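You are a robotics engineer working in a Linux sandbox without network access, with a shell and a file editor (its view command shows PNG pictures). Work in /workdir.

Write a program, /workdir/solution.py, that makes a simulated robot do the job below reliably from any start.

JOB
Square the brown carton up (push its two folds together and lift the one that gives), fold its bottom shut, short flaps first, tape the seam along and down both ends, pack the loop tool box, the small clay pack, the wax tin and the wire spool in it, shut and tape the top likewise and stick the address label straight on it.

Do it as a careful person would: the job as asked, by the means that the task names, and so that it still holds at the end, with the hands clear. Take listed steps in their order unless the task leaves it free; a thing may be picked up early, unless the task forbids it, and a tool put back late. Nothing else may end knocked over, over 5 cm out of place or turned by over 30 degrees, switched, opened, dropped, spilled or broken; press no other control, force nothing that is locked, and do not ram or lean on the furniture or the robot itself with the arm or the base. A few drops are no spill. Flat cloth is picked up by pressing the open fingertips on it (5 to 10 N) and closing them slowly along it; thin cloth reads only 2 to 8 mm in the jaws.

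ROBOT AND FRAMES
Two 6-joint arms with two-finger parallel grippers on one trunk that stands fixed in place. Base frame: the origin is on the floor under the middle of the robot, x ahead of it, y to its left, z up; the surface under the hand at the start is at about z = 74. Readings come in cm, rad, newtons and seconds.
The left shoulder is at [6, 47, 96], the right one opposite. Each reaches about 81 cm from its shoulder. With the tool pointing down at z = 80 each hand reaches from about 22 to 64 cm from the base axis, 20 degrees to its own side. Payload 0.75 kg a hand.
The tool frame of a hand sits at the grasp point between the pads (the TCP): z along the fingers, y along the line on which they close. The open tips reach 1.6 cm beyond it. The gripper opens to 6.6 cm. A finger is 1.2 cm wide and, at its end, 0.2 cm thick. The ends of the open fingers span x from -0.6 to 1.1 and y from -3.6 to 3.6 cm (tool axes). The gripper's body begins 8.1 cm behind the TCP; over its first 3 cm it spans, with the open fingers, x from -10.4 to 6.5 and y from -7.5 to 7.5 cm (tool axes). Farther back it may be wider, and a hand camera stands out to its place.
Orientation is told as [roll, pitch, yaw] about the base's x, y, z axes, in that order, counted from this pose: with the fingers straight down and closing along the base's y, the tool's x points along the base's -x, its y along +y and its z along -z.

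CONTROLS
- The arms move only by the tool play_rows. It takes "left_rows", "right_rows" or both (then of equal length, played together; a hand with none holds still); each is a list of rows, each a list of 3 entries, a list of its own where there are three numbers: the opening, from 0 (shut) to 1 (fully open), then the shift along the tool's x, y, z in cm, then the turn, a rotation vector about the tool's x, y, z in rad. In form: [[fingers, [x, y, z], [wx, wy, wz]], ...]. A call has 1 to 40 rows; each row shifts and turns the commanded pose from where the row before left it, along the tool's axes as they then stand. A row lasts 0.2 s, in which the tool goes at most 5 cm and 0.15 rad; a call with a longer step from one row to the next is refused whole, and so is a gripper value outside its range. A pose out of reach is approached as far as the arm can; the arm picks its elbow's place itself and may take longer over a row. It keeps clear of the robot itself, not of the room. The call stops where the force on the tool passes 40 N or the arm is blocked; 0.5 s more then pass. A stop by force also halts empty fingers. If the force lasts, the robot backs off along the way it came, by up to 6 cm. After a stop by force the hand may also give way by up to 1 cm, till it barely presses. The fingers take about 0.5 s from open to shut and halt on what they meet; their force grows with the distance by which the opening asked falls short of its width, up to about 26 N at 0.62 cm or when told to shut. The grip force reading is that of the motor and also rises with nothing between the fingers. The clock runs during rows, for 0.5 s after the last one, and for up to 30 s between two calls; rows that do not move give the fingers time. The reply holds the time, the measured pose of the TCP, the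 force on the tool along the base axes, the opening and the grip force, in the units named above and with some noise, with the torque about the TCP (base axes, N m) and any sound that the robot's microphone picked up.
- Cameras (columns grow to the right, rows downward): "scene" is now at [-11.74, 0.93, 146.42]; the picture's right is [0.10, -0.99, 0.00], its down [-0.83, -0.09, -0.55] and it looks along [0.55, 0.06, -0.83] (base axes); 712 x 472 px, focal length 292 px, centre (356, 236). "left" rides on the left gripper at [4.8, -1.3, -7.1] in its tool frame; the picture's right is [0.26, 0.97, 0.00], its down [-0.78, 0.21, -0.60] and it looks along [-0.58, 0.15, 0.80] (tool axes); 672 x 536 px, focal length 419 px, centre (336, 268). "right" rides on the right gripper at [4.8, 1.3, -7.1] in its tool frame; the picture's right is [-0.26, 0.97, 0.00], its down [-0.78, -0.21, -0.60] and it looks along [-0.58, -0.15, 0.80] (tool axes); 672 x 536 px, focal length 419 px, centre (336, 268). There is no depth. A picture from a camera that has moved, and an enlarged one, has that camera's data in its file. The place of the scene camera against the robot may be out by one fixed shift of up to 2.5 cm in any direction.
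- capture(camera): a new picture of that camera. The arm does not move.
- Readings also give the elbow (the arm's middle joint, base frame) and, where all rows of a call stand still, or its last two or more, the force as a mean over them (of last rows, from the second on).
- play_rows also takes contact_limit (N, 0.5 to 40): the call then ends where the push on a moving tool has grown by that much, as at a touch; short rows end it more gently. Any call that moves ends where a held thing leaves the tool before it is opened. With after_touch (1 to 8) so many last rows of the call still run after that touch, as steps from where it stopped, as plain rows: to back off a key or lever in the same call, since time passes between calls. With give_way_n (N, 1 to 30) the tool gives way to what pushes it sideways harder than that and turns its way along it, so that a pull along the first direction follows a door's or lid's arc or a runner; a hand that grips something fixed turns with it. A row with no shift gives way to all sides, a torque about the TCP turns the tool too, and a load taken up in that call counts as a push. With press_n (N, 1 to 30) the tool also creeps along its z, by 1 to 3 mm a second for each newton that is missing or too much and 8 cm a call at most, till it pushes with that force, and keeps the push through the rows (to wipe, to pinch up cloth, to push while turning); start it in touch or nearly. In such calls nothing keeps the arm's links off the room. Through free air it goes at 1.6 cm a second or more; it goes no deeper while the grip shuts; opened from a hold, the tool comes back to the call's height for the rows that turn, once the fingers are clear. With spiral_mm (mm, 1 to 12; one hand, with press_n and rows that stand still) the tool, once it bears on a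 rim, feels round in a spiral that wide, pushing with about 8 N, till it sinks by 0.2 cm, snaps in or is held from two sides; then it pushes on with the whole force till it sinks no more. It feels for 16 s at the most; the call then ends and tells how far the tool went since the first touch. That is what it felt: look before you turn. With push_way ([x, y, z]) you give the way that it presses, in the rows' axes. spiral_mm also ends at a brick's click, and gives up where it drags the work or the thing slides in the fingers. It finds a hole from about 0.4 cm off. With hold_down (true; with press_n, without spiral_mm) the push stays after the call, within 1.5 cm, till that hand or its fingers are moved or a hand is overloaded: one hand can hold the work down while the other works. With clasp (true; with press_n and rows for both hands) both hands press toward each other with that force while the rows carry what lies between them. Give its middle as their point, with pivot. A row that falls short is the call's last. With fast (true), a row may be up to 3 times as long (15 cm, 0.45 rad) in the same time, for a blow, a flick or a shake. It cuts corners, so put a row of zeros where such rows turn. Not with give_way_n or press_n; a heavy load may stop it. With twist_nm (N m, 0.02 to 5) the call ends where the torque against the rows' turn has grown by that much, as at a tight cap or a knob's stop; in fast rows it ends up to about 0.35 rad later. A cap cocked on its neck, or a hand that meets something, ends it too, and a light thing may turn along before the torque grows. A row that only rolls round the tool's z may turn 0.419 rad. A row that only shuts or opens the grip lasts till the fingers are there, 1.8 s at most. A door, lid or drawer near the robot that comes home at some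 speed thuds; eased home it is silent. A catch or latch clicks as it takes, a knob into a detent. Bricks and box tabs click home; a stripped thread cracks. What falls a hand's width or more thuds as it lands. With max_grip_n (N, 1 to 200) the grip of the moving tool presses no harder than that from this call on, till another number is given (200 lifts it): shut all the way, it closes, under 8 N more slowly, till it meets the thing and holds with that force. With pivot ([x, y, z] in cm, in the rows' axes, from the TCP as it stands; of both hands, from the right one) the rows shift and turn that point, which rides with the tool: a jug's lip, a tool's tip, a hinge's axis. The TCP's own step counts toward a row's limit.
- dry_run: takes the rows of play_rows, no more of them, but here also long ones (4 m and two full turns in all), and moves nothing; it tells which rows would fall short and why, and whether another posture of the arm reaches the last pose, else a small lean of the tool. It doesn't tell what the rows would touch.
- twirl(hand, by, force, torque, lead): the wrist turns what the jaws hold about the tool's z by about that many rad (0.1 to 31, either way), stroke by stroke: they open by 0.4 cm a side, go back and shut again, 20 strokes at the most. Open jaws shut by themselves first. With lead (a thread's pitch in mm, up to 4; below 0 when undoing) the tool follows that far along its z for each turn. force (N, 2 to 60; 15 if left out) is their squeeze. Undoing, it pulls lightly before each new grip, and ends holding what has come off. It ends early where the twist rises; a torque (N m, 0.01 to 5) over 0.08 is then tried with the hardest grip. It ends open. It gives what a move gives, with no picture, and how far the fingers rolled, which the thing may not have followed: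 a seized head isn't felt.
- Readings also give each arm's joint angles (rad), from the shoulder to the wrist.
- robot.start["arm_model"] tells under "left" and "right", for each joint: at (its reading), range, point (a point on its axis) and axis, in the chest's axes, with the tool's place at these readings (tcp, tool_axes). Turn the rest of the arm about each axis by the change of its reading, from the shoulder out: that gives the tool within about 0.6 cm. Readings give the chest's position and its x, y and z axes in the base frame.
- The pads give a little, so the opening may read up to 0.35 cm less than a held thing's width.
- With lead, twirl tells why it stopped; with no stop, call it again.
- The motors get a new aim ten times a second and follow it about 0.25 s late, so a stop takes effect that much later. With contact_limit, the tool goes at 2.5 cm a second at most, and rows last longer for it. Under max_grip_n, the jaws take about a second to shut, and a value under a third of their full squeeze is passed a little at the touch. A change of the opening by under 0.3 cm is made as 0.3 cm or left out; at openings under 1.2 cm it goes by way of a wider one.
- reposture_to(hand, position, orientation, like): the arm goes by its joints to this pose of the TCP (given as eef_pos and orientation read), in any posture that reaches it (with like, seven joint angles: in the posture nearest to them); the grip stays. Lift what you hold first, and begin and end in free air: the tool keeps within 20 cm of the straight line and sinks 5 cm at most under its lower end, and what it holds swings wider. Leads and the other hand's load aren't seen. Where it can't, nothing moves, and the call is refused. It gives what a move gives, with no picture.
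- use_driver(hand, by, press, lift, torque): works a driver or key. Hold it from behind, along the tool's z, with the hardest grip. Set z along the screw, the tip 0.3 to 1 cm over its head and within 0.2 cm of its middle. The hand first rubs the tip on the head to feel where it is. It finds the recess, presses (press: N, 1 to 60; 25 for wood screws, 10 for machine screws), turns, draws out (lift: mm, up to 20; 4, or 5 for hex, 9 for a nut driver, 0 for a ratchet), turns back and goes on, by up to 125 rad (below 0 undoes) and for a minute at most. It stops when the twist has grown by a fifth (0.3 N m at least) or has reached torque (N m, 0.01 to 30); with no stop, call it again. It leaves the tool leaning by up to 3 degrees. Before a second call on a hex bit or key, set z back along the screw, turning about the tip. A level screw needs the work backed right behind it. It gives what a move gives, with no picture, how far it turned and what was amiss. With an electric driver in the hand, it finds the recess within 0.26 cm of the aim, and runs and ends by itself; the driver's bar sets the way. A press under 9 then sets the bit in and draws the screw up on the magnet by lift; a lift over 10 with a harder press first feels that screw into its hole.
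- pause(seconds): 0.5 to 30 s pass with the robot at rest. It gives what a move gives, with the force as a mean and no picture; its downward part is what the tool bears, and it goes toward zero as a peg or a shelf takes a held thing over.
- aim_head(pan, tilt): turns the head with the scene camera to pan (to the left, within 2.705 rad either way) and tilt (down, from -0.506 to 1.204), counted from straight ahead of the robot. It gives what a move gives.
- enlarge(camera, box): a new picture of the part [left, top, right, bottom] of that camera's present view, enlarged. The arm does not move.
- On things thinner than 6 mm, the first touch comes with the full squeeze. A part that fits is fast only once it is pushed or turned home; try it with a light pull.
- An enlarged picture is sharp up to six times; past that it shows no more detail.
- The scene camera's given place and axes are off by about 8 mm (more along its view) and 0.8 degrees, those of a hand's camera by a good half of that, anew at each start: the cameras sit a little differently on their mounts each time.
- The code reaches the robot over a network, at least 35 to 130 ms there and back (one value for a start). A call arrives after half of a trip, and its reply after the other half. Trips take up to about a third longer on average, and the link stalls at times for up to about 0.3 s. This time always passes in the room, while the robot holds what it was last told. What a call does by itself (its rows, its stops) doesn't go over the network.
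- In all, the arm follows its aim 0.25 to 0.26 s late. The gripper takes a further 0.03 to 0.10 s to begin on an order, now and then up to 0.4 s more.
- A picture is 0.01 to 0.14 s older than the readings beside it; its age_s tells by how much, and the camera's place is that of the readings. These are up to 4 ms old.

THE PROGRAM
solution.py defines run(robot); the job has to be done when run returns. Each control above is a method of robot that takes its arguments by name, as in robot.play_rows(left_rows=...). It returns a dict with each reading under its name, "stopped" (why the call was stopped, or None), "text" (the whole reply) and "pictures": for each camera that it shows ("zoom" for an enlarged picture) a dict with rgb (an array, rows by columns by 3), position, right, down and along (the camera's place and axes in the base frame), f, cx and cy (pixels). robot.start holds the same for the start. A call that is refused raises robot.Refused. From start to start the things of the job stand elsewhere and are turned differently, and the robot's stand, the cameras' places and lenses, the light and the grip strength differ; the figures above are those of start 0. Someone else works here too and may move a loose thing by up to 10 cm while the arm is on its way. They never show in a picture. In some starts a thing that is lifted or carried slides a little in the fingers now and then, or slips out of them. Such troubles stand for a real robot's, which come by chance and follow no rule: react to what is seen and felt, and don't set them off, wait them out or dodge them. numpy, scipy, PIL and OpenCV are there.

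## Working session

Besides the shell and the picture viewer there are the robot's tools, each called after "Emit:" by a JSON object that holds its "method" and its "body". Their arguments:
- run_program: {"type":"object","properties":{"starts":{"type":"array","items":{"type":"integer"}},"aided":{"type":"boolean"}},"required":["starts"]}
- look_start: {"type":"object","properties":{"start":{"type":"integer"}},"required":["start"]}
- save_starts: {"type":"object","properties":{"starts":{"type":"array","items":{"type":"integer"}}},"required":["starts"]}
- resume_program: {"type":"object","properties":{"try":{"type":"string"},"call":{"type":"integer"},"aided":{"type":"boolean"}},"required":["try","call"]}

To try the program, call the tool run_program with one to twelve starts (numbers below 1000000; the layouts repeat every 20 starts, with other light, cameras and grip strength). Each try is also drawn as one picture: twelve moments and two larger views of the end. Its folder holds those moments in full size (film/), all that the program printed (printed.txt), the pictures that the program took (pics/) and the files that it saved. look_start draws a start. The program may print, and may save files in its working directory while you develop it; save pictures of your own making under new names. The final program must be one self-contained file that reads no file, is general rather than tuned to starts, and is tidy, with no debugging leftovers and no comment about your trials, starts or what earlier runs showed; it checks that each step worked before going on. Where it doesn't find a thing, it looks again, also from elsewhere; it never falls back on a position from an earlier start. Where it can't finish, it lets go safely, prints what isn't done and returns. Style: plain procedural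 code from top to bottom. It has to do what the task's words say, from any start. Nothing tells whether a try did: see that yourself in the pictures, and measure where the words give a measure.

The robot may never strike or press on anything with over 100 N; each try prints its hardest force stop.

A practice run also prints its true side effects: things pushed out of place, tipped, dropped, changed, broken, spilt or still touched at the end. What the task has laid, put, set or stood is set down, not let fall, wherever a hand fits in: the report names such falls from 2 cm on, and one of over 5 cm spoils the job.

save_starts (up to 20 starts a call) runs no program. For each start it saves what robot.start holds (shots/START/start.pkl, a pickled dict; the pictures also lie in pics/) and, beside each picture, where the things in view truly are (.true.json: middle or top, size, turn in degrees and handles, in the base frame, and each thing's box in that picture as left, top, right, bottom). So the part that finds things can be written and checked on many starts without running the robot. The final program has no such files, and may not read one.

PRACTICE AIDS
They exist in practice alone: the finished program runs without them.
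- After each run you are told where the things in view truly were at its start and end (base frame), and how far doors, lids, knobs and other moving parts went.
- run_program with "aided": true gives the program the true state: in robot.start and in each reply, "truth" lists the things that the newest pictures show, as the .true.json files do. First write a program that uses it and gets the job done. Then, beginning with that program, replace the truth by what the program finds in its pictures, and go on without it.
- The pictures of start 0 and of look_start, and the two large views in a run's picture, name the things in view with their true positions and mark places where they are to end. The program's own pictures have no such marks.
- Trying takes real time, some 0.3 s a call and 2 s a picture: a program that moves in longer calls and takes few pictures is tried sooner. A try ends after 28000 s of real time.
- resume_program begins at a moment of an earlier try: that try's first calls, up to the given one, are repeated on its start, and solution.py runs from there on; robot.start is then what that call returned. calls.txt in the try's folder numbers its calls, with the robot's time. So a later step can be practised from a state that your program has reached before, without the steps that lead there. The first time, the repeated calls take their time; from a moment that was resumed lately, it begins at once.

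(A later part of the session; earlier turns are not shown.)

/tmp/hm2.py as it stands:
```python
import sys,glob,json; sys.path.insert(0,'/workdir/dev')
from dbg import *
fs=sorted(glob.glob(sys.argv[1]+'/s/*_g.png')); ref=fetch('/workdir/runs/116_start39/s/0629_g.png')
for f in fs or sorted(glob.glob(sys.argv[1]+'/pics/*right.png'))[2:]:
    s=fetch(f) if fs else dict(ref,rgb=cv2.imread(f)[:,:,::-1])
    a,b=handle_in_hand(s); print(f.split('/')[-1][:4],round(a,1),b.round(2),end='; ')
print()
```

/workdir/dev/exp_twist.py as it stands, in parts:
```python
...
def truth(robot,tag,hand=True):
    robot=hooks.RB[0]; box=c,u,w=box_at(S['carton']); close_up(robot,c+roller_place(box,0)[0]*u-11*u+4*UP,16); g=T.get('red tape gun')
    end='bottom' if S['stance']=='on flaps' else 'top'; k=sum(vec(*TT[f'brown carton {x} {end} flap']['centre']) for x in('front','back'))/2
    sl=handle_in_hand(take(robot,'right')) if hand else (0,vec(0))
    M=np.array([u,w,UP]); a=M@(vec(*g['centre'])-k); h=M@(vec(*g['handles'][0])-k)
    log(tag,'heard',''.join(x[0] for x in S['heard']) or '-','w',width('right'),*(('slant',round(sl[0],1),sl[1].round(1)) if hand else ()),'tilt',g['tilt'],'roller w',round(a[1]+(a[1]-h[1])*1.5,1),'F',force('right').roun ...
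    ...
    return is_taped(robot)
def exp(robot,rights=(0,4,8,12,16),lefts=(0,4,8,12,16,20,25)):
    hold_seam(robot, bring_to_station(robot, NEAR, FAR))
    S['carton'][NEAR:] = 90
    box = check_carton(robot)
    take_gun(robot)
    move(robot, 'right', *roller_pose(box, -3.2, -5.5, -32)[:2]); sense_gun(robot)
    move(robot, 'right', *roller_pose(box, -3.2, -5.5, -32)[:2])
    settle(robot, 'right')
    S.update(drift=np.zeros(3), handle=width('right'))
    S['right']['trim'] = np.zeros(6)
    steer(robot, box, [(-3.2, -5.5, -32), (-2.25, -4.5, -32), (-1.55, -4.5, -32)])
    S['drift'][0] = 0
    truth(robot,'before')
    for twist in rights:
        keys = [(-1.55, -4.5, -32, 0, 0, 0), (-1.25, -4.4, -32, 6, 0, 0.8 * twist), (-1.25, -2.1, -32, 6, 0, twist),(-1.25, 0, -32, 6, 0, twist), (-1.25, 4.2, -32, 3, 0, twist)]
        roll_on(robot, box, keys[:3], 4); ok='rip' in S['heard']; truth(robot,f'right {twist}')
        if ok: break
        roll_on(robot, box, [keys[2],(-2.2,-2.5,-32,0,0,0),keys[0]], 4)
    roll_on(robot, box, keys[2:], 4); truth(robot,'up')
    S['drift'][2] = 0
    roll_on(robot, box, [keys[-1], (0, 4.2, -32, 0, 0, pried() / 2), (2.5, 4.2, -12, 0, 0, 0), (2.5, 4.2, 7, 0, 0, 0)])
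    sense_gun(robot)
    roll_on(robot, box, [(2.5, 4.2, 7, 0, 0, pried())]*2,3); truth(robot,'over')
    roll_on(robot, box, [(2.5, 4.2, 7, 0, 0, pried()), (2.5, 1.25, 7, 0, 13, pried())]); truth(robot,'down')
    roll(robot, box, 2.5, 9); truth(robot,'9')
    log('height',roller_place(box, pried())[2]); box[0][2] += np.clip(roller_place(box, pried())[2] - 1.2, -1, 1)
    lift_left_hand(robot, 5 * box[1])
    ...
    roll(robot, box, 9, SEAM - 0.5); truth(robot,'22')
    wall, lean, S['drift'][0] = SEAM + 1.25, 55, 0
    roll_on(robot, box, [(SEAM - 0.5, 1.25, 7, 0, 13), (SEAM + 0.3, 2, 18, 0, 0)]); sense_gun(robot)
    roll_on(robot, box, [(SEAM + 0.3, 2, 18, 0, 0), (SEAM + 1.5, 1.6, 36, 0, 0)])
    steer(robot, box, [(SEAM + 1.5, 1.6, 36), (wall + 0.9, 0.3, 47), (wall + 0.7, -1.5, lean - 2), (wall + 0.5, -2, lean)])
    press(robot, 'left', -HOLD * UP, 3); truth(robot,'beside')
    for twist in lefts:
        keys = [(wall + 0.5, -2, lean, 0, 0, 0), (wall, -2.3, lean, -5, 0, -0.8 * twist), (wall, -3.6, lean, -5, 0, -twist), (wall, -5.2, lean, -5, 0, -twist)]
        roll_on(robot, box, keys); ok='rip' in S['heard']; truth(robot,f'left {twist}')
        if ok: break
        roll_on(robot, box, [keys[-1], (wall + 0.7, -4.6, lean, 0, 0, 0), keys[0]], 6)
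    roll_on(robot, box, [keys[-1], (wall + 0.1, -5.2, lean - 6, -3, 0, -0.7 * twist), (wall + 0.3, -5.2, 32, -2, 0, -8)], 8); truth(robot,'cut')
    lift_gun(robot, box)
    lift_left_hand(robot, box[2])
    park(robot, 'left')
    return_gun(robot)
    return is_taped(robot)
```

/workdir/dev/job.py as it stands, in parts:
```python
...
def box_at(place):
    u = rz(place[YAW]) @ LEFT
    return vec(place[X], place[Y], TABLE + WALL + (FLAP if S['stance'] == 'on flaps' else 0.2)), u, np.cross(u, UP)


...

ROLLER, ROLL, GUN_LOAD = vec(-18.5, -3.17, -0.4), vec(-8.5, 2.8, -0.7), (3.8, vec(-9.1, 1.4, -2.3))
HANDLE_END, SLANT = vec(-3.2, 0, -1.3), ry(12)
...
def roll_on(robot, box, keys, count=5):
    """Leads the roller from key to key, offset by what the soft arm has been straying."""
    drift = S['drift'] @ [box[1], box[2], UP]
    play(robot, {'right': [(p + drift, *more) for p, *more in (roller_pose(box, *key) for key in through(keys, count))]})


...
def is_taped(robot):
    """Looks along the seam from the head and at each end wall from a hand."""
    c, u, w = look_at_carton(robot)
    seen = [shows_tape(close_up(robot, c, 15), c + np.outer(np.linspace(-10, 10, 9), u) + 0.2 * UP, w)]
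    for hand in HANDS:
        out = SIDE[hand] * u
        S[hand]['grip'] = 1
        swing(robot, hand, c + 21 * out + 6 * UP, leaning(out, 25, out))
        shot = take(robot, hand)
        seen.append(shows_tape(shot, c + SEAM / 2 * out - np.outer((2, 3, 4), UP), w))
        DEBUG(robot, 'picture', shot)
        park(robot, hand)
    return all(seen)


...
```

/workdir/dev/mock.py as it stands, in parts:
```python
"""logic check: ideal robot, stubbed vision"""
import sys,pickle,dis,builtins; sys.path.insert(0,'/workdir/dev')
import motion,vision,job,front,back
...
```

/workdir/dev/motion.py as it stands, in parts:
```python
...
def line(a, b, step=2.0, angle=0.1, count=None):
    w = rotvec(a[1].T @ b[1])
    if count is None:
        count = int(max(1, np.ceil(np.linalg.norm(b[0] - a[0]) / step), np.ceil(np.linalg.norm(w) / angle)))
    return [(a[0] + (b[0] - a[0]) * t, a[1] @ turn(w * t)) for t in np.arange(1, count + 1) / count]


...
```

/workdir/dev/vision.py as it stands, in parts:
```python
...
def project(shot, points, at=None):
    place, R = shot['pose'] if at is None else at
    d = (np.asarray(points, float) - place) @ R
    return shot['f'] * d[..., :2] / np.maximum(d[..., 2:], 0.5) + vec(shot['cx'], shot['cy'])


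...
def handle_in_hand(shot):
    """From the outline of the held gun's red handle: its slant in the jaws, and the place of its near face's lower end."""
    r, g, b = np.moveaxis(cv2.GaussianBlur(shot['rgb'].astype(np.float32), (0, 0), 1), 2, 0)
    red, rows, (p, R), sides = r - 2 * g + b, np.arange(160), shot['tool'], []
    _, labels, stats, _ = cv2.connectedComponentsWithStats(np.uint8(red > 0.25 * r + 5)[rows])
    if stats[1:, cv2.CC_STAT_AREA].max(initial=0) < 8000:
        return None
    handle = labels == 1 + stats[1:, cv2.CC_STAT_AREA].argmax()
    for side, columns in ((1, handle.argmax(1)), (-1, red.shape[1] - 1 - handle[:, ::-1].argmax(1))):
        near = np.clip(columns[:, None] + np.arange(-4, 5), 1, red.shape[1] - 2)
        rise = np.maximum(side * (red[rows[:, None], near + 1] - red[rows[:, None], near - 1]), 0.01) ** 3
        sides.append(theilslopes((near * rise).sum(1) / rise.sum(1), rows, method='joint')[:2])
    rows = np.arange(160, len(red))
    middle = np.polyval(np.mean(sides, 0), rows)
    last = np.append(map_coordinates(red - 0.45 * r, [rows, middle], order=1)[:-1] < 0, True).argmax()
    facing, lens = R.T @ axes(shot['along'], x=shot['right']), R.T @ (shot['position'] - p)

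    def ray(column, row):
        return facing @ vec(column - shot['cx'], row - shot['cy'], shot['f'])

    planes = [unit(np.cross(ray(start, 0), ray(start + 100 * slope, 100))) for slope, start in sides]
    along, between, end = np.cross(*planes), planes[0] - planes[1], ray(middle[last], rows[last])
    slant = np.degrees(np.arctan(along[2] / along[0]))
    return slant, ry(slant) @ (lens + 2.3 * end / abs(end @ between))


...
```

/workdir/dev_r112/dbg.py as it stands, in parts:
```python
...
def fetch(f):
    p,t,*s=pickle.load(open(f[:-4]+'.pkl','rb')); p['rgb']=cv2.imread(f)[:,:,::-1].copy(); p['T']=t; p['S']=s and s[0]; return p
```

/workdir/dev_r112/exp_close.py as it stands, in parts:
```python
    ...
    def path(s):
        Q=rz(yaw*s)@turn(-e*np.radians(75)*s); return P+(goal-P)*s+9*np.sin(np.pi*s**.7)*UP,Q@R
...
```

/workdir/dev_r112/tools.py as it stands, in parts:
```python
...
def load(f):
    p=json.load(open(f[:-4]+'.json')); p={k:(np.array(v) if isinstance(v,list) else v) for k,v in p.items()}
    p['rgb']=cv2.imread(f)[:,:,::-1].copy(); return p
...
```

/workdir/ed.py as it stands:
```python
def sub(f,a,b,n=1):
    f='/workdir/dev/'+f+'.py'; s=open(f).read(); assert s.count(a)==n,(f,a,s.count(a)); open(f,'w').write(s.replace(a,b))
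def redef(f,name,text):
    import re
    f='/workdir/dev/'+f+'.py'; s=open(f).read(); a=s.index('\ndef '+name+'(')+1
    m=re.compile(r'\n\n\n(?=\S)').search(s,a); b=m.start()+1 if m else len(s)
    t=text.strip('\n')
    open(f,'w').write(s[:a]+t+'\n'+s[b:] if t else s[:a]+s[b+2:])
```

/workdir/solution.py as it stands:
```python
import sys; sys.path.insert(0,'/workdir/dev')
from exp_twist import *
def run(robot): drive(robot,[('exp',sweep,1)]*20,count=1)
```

```bash
cd /workdir; cat > /tmp/w.py <<'E'
import sys,glob; sys.path.insert(0,'/workdir/dev')
from dbg import *
def rect(s,side):
    k=s['S']['carton']; u=rz(k[2])@vec(0,1,0); w=np.cross(u,UP); c=vec(*k[:2],74+9.6+(7.62 if s['S']['stance']=='on flaps' else .2))
    t=np.arange(-5,10,.05); a=np.arange(-5,5,.05)
    P=c+side*11.3*u+(np.minimum(t,0)*side)[:,None,None]*u-np.maximum(t,0)[:,None,None]*UP+a[None,:,None]*w
    uv=project(s,P).astype(np.float32); im=cv2.remap(s['rgb'][:,:,::-1].copy(),uv[...,0],uv[...,1],1)
    for d in range(0,10): cv2.line(im,(0,100+20*d),(8,100+20*d),(255,255,255),1)
    return im
rows=[]
for d in sys.argv[1:]:
    fs=sorted(glob.glob(d+'/s/*_pic.png'))[-4:]; ims=[rect(fetch(f),1-2*(i%2)) for i,f in enumerate(fs)]
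    ims+=[np.zeros_like(ims[0])]*(4-len(ims)); im=np.hstack(ims); cv2.putText(im,d[-11:],(5,15),0,.5,(0,255,255)); rows.append(im)
rows+=[np.zeros_like(rows[0])]*(len(rows)%2)
cv2.imwrite('v/a.png',np.vstack([np.hstack(rows[i:i+2]) for i in range(0,len(rows),2)]))
E
python3 /tmp/w.py runs/113_start{31,34,42,47,56} runs/120_start39
```

```text
(no output)
```

View /workdir/v/a.png

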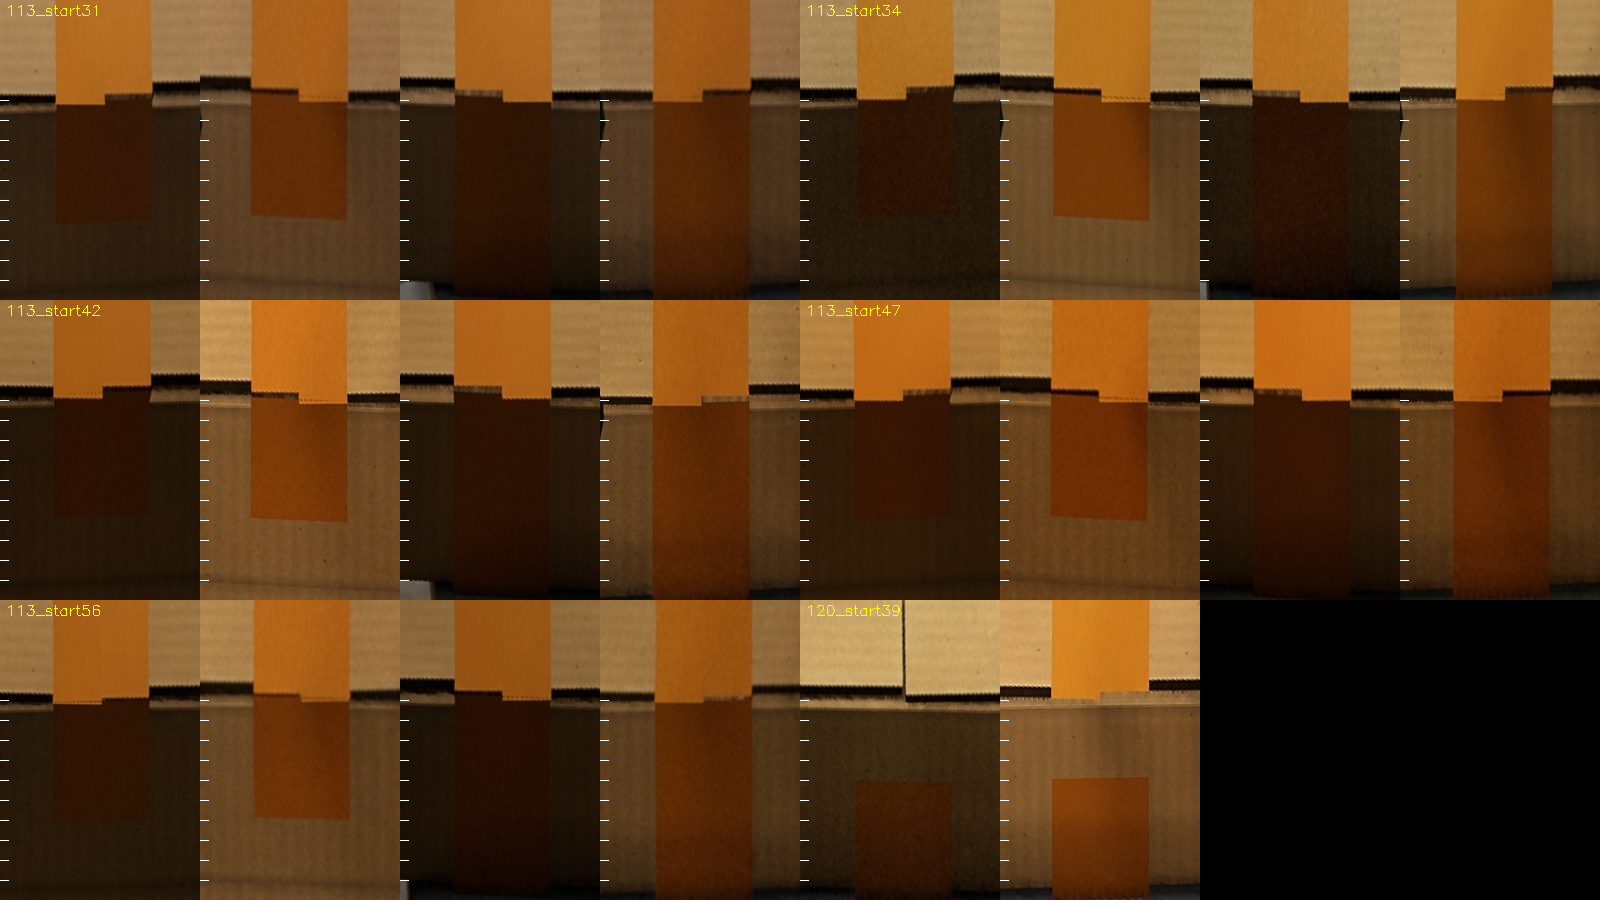

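```bash
cd /workdir; cat > /tmp/hv.py <<'E'
import sys,glob,json; sys.path.insert(0,'/workdir/dev')
from dbg import *
ref=fetch('/workdir/runs/116_start39/s/0629_g.png')
fs=sorted(glob.glob(sys.argv[1]+'/pics/*right.png')); ims=[]
for i in eval(sys.argv[2]):
    j=json.load(open(fs[i][:-4]+'.json')); im=cv2.imread(fs[i]); ims.append(im[:300,100:440])
    r,g,b=np.moveaxis(im[:,:,::-1].astype(float),2,0); print(fs[i][-14:], handle_in_hand(dict(ref,rgb=im[:,:,::-1])))
cv2.imwrite('v/a.png',np.hstack(ims))
E
ls runs/119_start38/pics/*right.png | wc -l; python3 /tmp/hv.py runs/119_start38 "[2,9,11,14,15]"
```

```text
20
/435_right.png (np.float64(10.237724930740049), array([-3.76, -0.42, -0.37]))
/467_right.png (np.float64(10.258765039389916), array([-4.55, -0.21, -0.58]))
/475_right.png (np.float64(11.42946922141941), array([-4.41, -0.19, -0.65]))
/502_right.png (np.float64(10.365245269533276), array([-4.51, -0.24, -0.63]))
/511_right.png (np.float64(7.975368242291085), array([-5.15, -0.43, -0.84]))
```

View /workdir/v/a.png

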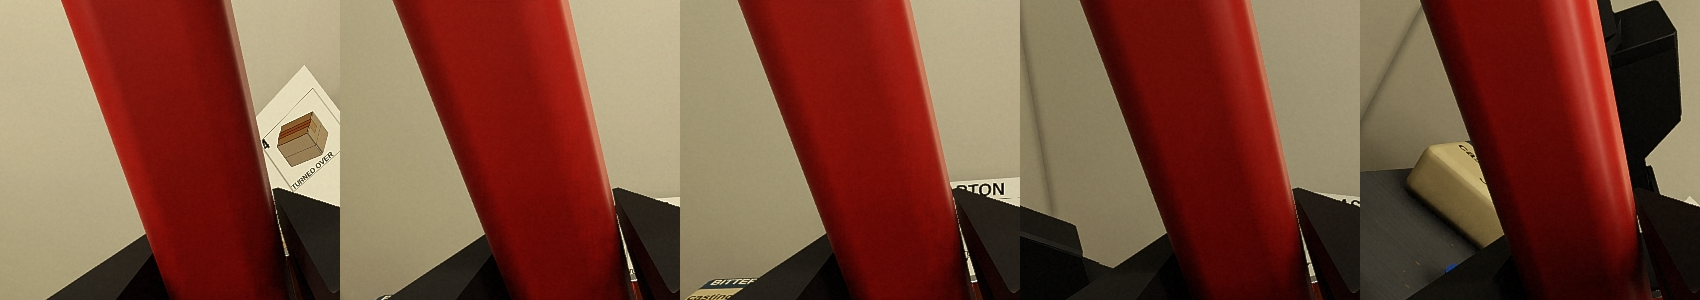

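```bash
cd /workdir; cat > /tmp/e.py <<'E'
from ed import *
sub('vision',"columns[:, None] + np.arange(-4, 5), 1,","columns[:, None] - side * np.arange(-3, 16), 1,")
sub('vision',"0.01) ** 3","0.01) ** 8")
sub('vision',"shot['rgb'].astype(np.float32), (0, 0), 1), 2, 0)","shot['rgb'].astype(float), (0, 0), 0.8), 2, 0)")
sub('job',"vec(-18.5, -3.17, -0.4)","vec(-18.5, -3.17, -0.7)")
E
python3 /tmp/e.py; for r in 116_start39 117_start39 118_start39 119_start38; do python3 /tmp/hm2.py runs/$r | sed 's/  */ /g'; done
```

```text
0625 11.2 [-3.23 0.14 -1.55]; 0629 7.6 [-3.15 0.2 -1.34]; 0637 7.3 [-3.15 0.21 -1.33]; 0641 0.5 [-4.67 0.28 -1.25]; 0646 3.7 [-4.34 0.28 -1.32]; 0652 3.2 [-4.35 0.28 -1.34]; 0668 2.6 [-3.97 0.51 -1.45]; 0675 2.1 [-4.54 0.26 -1.36]; 0680 -1.3 [-4.44 -1.64 -1.54]; 0685 2.4 [-4.45 -1.53 -1.56]; 0690 4.0 [-4.77 -1.52 -1.48]; 0694 4.3 [-4.88 -1.37 -1.39]; 
688_ 7.9 [-3.22 0.2 -1.4 ]; 696_ 11.3 [-7.77 0.87 -0.89]; 700_ 6.3 [-8.02 1.62 -1.1 ]; 705_ 10.9 [-7.08 2.04 -0.99]; 710_ 0.5 [-9.72 2.31 -1. ]; 714_ 8.1 [-6.37 2.43 -1.65]; 718_ 7.8 [-7.56 1.22 -1.17]; 722_ 8.2 [-7.39 1.53 -1.23]; 726_ 7.2 [-7.5 1.61 -1.25]; 
689_ 7.6 [-3.22 0.19 -1.3 ]; 696_ 7.6 [-3.23 0.19 -1.3 ]; 700_ 5.8 [-3.43 0.45 -1.27]; 705_ 0.7 [-4.13 0.53 -1.07]; 710_ 1.3 [-3.91 0.86 -1.35]; 714_ 4.8 [-3.87 0.52 -1.37]; 718_ 5.0 [-4.06 0.18 -1.33]; 722_ 4.9 [-4.08 0.17 -1.32]; 726_ 5.1 [-4.07 0.17 -1.31]; 732_ 5.1 [-4.07 0.17 -1.31]; 748_ 5.1 [-4.09 0.02 -1.32]; 751_ 5.2 [-4.08 0.03 -1.32]; 759_ 5.6 [-4.08 0.01 -1.33]; 763_ 5.7 [-4.08 -0.09 -1.33]; 768_ 5.8 [-4.15 -0.34 -1.34]; 773_ 4.8 [-4.29 -0.65 -1.31]; 779_ 4.3 [-4.29 -0.89 -1.35]; 784_ 2.7 [-4.49 -1.17 -1.3 ]; 788_ 1.4 [-4.43 -1.14 -1.32]; 435_ 10.4 [-3.41 -0.28 -0.73]; 439_ 10.5 [-3.43 -0.08 -0.77]; 444_ 10.3 [-3.38 0.2 -0.89]; 449_ 11.3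 [-3.16 0.48 -1.09]; 454_ 8.5 [-4.27 0.41 -0.3 ]; 459_ 7.8 [-3.24 0.96 -1.42]; 463_ 6.3 [-5.04 0.28 -0.24]; 467_ 7.7 [-4.6 -0.24 -0.71]; 471_ 7.9 [-4.56 -0.23 -0.73]; 475_ 9.1 [-4.54 -0.25 -0.69]; 481_ 9.2 [-4.54 -0.25 -0.68]; 499_ 9.2 [-4.59 -0.26 -0.67]; 502_ 9.0 [-4.62 -0.27 -0.65]; 511_ 7.6 [-5.2 -0.43 -0.84]; 515_ 7.2 [-5.47 -0.89 -0.69]; 520_ 6.9 [-5.79 -1.31 -0.53]; 524_ 7.6 [-5.58 -1.33 -0.58]; Traceback (most recent call last):
  File "/tmp/hm2.py", line 6, in <module>
    a,b=handle_in_hand(s); print(f.split('/')[-1][:4],round(a,1),b.round(2),end='; ')
    ^^^
TypeError: cannot unpack non-iterable NoneType object
Traceback (most recent call last):
  File "/tmp/hm2.py", line 6, in <module>
    a,b=handle_in_hand(s); print(f.split('/')[-1][:4],round(a,1),b.round(2),end='; ')
    ^^^
TypeError: cannot unpack non-iterable NoneType object
```

```bash
cd /workdir; python3 - <<'E'
s=open('dev/exp_twist.py').read()
s=s.replace("""        roll_on(robot, box, keys[:3], 4); ok='rip' in S['heard']; truth(robot,f'right {twist}')
""","""        roll_on(robot, box, [keys[0],keys[1],(-1.25,-5.3,-32,6,0,twist),(-1.25,-3.6,-32,6,0,twist)], 4); truth(robot,f'right deep {twist}',False)
        roll_on(robot, box, [(-1.25,-3.6,-32,6,0,twist),keys[2],(-1.25,-0.8,-32,6,0,twist)], 4); ok=truth(robot,f'right {twist}',False)
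""").replace("[keys[2],(-2.2,-2.5,-32,0,0,0),keys[0]], 4)","[(-1.25,-0.8,-32,6,0,twist),(-2.2,-1.5,-32,0,0,0),keys[0]], 4)").replace("roll_on(robot, box, keys[2:], 4); truth(robot,'up')","roll_on(robot, box, [(-1.25,-0.8,-32,6,0,twist)]+keys[3:], 4); truth(robot,'up',False)")
s=s.replace("""        roll_on(robot, box, keys); ok='rip' in S['heard']; truth(robot,f'left {twist}')
""","""        roll_on(robot, box, keys[:2]+[(wall, -1.2, lean, -5, 0, -twist),(wall, -3, lean, -5, 0, -twist)]); ok=truth(robot,f'left {twist}',False)
        roll_on(robot, box, [(wall, -3, lean, -5, 0, -twist),keys[-1]],8); truth(robot,f'left deep {twist}',False)
""").replace("rights=(0,4,8,12,16),lefts=(0,4,8,12,16,20,25)","rights=(-3,0,3,6,9,12,16),lefts=(-3,0,3,6,9,12,16,20,25)")
open('dev/exp_twist.py','w').write(s)
s=open('dev/job.py').read()
s=s.replace("np.outer((2, 3, 4), UP)","np.outer((1.2, 3, 5), UP)")
open('dev/job.py','w').write(s)
E
sed -i "s/('exp',sweep,1)/('exp',exp,1)/" solution.py
```

```text
(no output)
```

Emit:
{"method": "resume_program", "body": {"try": "113_start39", "call": 602, "aided": true}}

```text
start 39: the program ran to its end; ended at 1472 s after 144 calls; force stops 0; side effects: none; picture: runs/121_start39/film.png
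truly, at the start (base frame, cm): loop tool box middle [62.6, 32.0, 75.2], turned 79.0 degrees; brown carton inside top [44.1, -5.1, 81.8], turned -126.0 degrees; small clay pack middle [45.7, 31.7, 75.6], turned 161.0 degrees; wax tin middle [28.1, 27.8, 75.3], turned 97.0 degrees; wire spool middle [31.7, 13.7, 75.7], turned 171.0 degrees; address label middle [53.5, 15.0, 81.5], turned -76.0 degrees; brown carton back bottom flap middle [31.7, -14.6, 75.1], turned to 0.0 degrees (shut 90.0, open 0.0); brown carton front bottom flap middle [40.5, -2.5, 74.2], turned to 0.0 degrees (shut 90.0, open 0.0); brown carton back wall middle [38.7, -19.7, 75.1], turned to 178.0 degrees (shut 90.0, open 0.0); brown carton left bottom flap middle [42.9, 0.1, 74.8], turned to 0.0 degrees (shut 90.0, open 0.0); lid middle [41.0, 47.5, 84.6], turned -90.0 degrees; brown carton left wall middle [49.6, -4.7, 74.8], turned to 2.0 degrees (shut 90.0, open 0.0); shellac tub middle [41.0, 47.5, 79.4], turned -90.0 degrees; brown carton back top flap middle [45.7, -24.8, 75.1], turned to 0.0 degrees (shut 90.0, open 0.0); label feeder middle [56.0, 15.7, 77.7], turned -76.0 degrees; brown carton front top flap middle [54.5, -12.7, 74.2], turned to 0.0 degrees (shut 90.0, open 0.0)
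truly, at the end (base frame, cm): address label middle [53.5, 15.0, 81.5], turned -76.0 degrees; lid middle [41.0, 47.5, 84.6], turned -90.0 degrees; lid middle [41.0, -67.0, 84.6], turned -90.0 degrees; shellac tub middle [41.0, 47.5, 79.4], turned -90.0 degrees; clay slip tub middle [41.0, -67.0, 79.4], turned -90.0 degrees; red tape gun middle [44.9, -43.1, 76.9], turned 6.0 degrees
truly, parts that move: brown carton back bottom flap turns from 90 (shut) to 0 (open) degrees: 0 at the start, 0 to 0 on the way, 0 at the end; brown carton front bottom flap turns from 90 (shut) to 0 (open) degrees: 0 at the start, 0 to 0 on the way, 0 at the end; brown carton back wall turns from 90 (shut) to 0 (open) degrees: 178 at the start, 91.6 to 178 on the way, 91.6 at the end; brown carton left bottom flap turns from 90 (shut) to 0 (open) degrees: 0 at the start, 0 to 0 on the way, 0 at the end; brown carton left wall turns from 90 (shut) to 0 (open) degrees: 2 at the start, 2 to 88.4 on the way, 88.4 at the end; brown carton back top flap turns from 90 (shut) to 0 (open) degrees: 0 at the start, 0 to 90.3 on the way, 90.2 at the end; brown carton front top flap turns from 90 (shut) to 0 (open) degrees: 0 at the start, 0 to 90.4 on the way, 90.3 at the end; brown carton left top flap turns from 90 (shut) to 0 (open) degrees: 97.7 at the start, 97.7 to 97.7 on the way, 97.7 at the end
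While trying to exp: a pose is out of reach of the right hand
FAILED exp
```

Emit:
{"method": "resume_program", "body": {"try": "113_start38", "call": 337, "aided": true}}

```text
start 38: the program ran to its end; ended at 984 s after 153 calls; force stops 0; side effects: none; picture: runs/122_start38/film.png
truly, at the start (base frame, cm): brown carton middle [41.4, -12.8, 74.2], turned -88.0 degrees; loop tool box middle [44.2, 18.0, 75.2], turned 78.0 degrees; brown carton inside top [37.2, -12.9, 81.8], turned -88.0 degrees; small clay pack middle [33.1, 5.3, 75.6], turned -74.0 degrees; wax tin middle [33.5, 16.5, 75.3], turned -65.0 degrees; wire spool middle [61.2, 26.7, 75.7], turned -144.0 degrees; address label middle [60.3, 8.8, 81.5], turned -62.0 degrees; brown carton left bottom flap middle [33.0, -9.5, 74.8], turned to 0.0 degrees (shut 90.0, open 0.0); brown carton front bottom flap middle [32.7, -13.1, 74.2], turned to 0.0 degrees (shut 90.0, open 0.0); brown carton left wall middle [41.2, -9.3, 74.8], turned to 2.0 degrees (shut 90.0, open 0.0); brown carton back bottom flap middle [33.3, -28.0, 75.1], turned to 0.0 degrees (shut 90.0, open 0.0); lid middle [46.0, 42.5, 84.6], turned -90.0 degrees; brown carton back wall middle [41.9, -27.7, 75.1], turned to 178.0 degrees (shut 90.0, open 0.0); brown carton left top flap middle [49.5, -9.0, 74.8], turned to 0.0 degrees (shut 90.0, open 0.0); brown carton front top flap middle [50.0, -12.5, 74.2], turned to 0.0 degrees (shut 90.0, open 0.0); brown carton back top flap middle [50.5, -27.4, 75.1], turned to 0.0 degrees (shut 90.0, open 0.0)
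truly, at the end (base frame, cm): brown carton middle [25.8, -11.5, 86.4], turned -79.0 degrees; loop tool box middle [44.3, 18.1, 75.2], turned 78.0 degrees; brown carton inside top [33.3, -10.0, 90.6], turned -79.0 degrees; small clay pack middle [33.7, 33.0, 75.6], turned -179.0 degrees; wax tin middle [35.9, 23.6, 75.3], turned 114.0 degrees; wire spool middle [61.2, 26.7, 75.7], turned -144.0 degrees; address label middle [60.3, 8.8, 81.5], turned -62.0 degrees; lid middle [46.0, 42.5, 84.6], turned -90.0 degrees; lid middle [46.0, -72.0, 84.6], turned -90.0 degrees; shellac tub middle [46.0, 42.5, 79.4], turned -90.0 degrees; clay slip tub middle [46.0, -72.0, 79.4], turned -90.0 degrees; brown carton right wall middle [35.4, -21.4, 86.4], turned to 87.4 degrees (shut 90.0, open 0.0); red tape gun middle [50.2, -48.7, 76.9], turned 4.0 degrees; brown carton right bottom flap middle [34.9, -17.6, 90.1], turned to 100.3 degrees (shut 90.0, open 0.0)
truly, parts that move: brown carton left bottom flap turns from 90 (shut) to 0 (open) degrees: 0 at the start, 0 to 94.8 on the way, 94.7 at the end; brown carton front bottom flap turns from 90 (shut) to 0 (open) degrees: 0 at the start, 0 to 90.4 on the way, 90.3 at the end; brown carton left wall turns from 90 (shut) to 0 (open) degrees: 2 at the start, 2 to 87.4 on the way, 87.4 at the end; brown carton back bottom flap turns from 90 (shut) to 0 (open) degrees: 0 at the start, 0 to 90.6 on the way, 90.6 at the end; brown carton back wall turns from 90 (shut) to 0 (open) degrees: 178 at the start, 92.6 to 178 on the way, 92.6 at the end; brown carton left top flap turns from 90 (shut) to 0 (open) degrees: 0 at the start, 0 to 0.5 on the way, 0.5 at the end; brown carton front top flap turns from 90 (shut) to 0 (open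) degrees: 0 at the start, 0 to 1.4 on the way, 1.2 at the end; brown carton back top flap turns from 90 (shut) to 0 (open) degrees: 0 at the start, -0.5 to 0 on the way, -0.5 at the end
FAILED exp
```

```bash
cd /workdir; for d in $(ls -d runs/* | sort -V | tail -2); do echo $d; grep -v "carton \[\|gun 0\|tape \[\|TEXT\|clasp" $d/log.txt | sed 's/  */ /g' | cut -c1-150; done
```

```text
runs/121_start39
[629] note slant 3.3 [-3.7 0.1 -1.3] 219.0
before heard - w 2.19 slant 3.6 [-3.7 0.2 -1.3] tilt 90 roller w 0.2 F [-1. -2. -0.]
right deep -3 heard - w 2.21 tilt 91 roller w 0.1 F [ 3. -2. -12.]
right -3 heard - w 2.21 tilt 91 roller w 0.0 F [ 4. 0. -11.]
right deep 0 heard - w 2.27 tilt 91 roller w 0.3 F [ 2. -0. -11.]
right 0 heard - w 2.27 tilt 91 roller w 0.3 F [ 4. -1. -11.]
right deep 3 heard - w 2.35 tilt 92 roller w 0.6 F [ 3. -0. -12.]
right 3 heard - w 2.35 tilt 92 roller w 0.6 F [ 4. -1. -9.]
right deep 6 heard - w 2.43 tilt 92 roller w 0.8 F [ 3. -2. -13.]
right 6 heard - w 2.43 tilt 92 roller w 0.8 F [ 4. -1. -11.]
right deep 9 heard r w 2.51 tilt 93 roller w 1.1 F [ 4. -2. -12.]
right 9 heard - w 2.51 tilt 93 roller w 0.9 F [ 3. -1. -11.]
right deep 12 heard rr w 2.62 tilt 93 roller w 1.3 F [ 4. -2. -12.]
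right 12 heard sr w 2.62 tilt 93 roller w 1.1 F [ 4. -1. -11.]
up heard r w 2.38 tilt 93 roller w 1.0 F [-1. -0. -9.]
[671] note slant -0.9 [-5.5 0.2 -1.4] 219.0
over heard - w 2.19 slant -0.7 [-5.5 0.3 -1.4] tilt 90 roller w -0.2 F [ 0. 1. -8.]
down heard - w 2.19 slant -0.6 [-5.5 0.2 -1.4] tilt 88 roller w -0.7 F [-1. 0. 2.]
9 heard rrr w 2.19 slant -0.9 [-5.6 0.2 -1.4] tilt 88 roller w -0.2 F [-1. -6. -1.]
height 0.7451727986312762
22 heard rrrrrr w 2.19 slant -1.3 [-5.5 0.2 -1.4] tilt 89 roller w -0.4 F [-1. -5. -2.]
[705] note slant -1.4 [-5.6 0.2 -1.4] 219.0
beside heard - w 2.19 slant -1.5 [-5.8 0.2 -1.4] tilt 91 roller w -0.1 F [ 1. 2. -3.]
left -3 heard - w 2.21 tilt 90 roller w 0.3 F [-0. -6. -5.]
left deep -3 heard - w 2.21 tilt 91 roller w 0.5 F [ -1. -13. -2.]
 [719] REFUSED reposture_to it found no way there; nothing moved
[719] MISHAP a pose is out of reach of the right hand
[719] at l tip [36.9 -0.3 84.6] e [-0.2 -0.2 0.4] er [-1. -0. -1.] F [-0. -1. 22.] w 1.65 q [ 0.7 0.8 1.5 1.4 1.1 -2.2]
[719] at r tip [29.3 17.2 93.8] e [ 0.8 -0.3 -1.9] er [ 1. -1. -0.] F [ 1. 0. -3.] w 2.21 q [ 1.5 1.2 0.5 -1.6 1.3 -2.3]
where roll_on:413 < exp:71
== FAILED 16 exp tries 1 call 746 t 1471.5 gun [44.9, -43.1] 6.0
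runs/122_start38
[360] note slant 10.6 [-3.3 -0.3 -0.6] 218.0
before heard - w 2.18 slant 11.4 [-3.2 -0.2 -0.7] tilt 91 roller w 0.0 F [-2. -2. 0.]
right deep -3 heard - w 2.18 tilt 91 roller w -0.1 F [ 2. -2. -11.]
right -3 heard - w 2.18 tilt 91 roller w -0.3 F [ -0. -1. -12.]
right deep 0 heard r w 2.22 tilt 91 roller w -0.3 F [ -1. -3. -11.]
right 0 heard - w 2.23 tilt 91 roller w -0.3 F [ -0. -2. -12.]
right deep 3 heard - w 2.28 tilt 91 roller w -0.3 F [ 0. -4. -12.]
right 3 heard - w 2.29 tilt 91 roller w -0.3 F [ -1. -2. -11.]
right deep 6 heard - w 2.36 tilt 91 roller w 0.1 F [ -1. -4. -11.]
right 6 heard - w 2.36 tilt 91 roller w 0.1 F [ 1. -2. -13.]
right deep 9 heard - w 2.42 tilt 92 roller w 0.1 F [ -1. -3. -13.]
right 9 heard r w 2.42 tilt 92 roller w 0.3 F [ 1. -4. -11.]
up heard r w 2.44 tilt 92 roller w 0.2 F [ 0. 1. -10.]
[396] note slant 9.8 [-3.8 -0.1 -0.7] 218.0
over heard - w 2.18 slant 9.8 [-3.8 -0.1 -0.7] tilt 92 roller w 0.4 F [ 0. 1. -9.]
down heard r w 2.18 slant 10.4 [-3.8 -0.1 -0.7] tilt 91 roller w 0.0 F [0. 0. 6.]
9 heard rrr w 2.18 slant 10.4 [-3.8 -0.1 -0.6] tilt 90 roller w 0.0 F [-1. -6. 3.]
height 1.141279050918601
22 heard rrrrrr w 2.18 slant 10.4 [-3.8 -0.1 -0.7] tilt 90 roller w 0.2 F [-0. -7. 1.]
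[429] note slant 10.0 [-3.8 -0.1 -0.6] 218.0
beside heard - w 2.18 slant 10.0 [-3.9 -0.1 -0.7] tilt 91 roller w -0.3 F [ 0. -6. -3.]
left -3 heard - w 2.18 tilt 92 roller w 0.0 F [ 0. 3. -2.]
left deep -3 heard - w 2.18 tilt 92 roller w 0.3 F [ 0. 3. -2.]
left 0 heard - w 2.26 tilt 92 roller w -0.1 F [-0. 4. -2.]
left deep 0 heard - w 2.26 tilt 92 roller w 0.0 F [-1. 0. -2.]
left 3 heard - w 2.33 tilt 92 roller w -0.1 F [-1. 3. -2.]
left deep 3 heard - w 2.33 tilt 92 roller w 0.2 F [-0. 5. -2.]
left 6 heard - w 2.4 tilt 92 roller w 0.3 F [ 1. 5. -2.]
left deep 6 heard - w 2.4 tilt 92 roller w 0.6 F [-1. 2. -2.]
left 9 heard r w 2.47 tilt 92 roller w 0.9 F [-0. 4. -2.]
left deep 9 heard - w 2.47 tilt 92 roller w 0.8 F [-0. 5. -2.]
cut heard - w 2.48 slant 7.9 [-4.5 -1. -0.4] tilt 93 roller w 0.4 F [ 0. 13. -5.]
[482] note tint [3.3 3.4 3.3 3.3 3.4 3.4 3.5 3.4 3.5]
[485] note tint [2.2 2.3 0.1]
[489] note tint [3.2 3.2 3.1]
== FAILED 7 exp tries 1 call 490 t 984.2 gun [50.2, -48.7] 4.0
```

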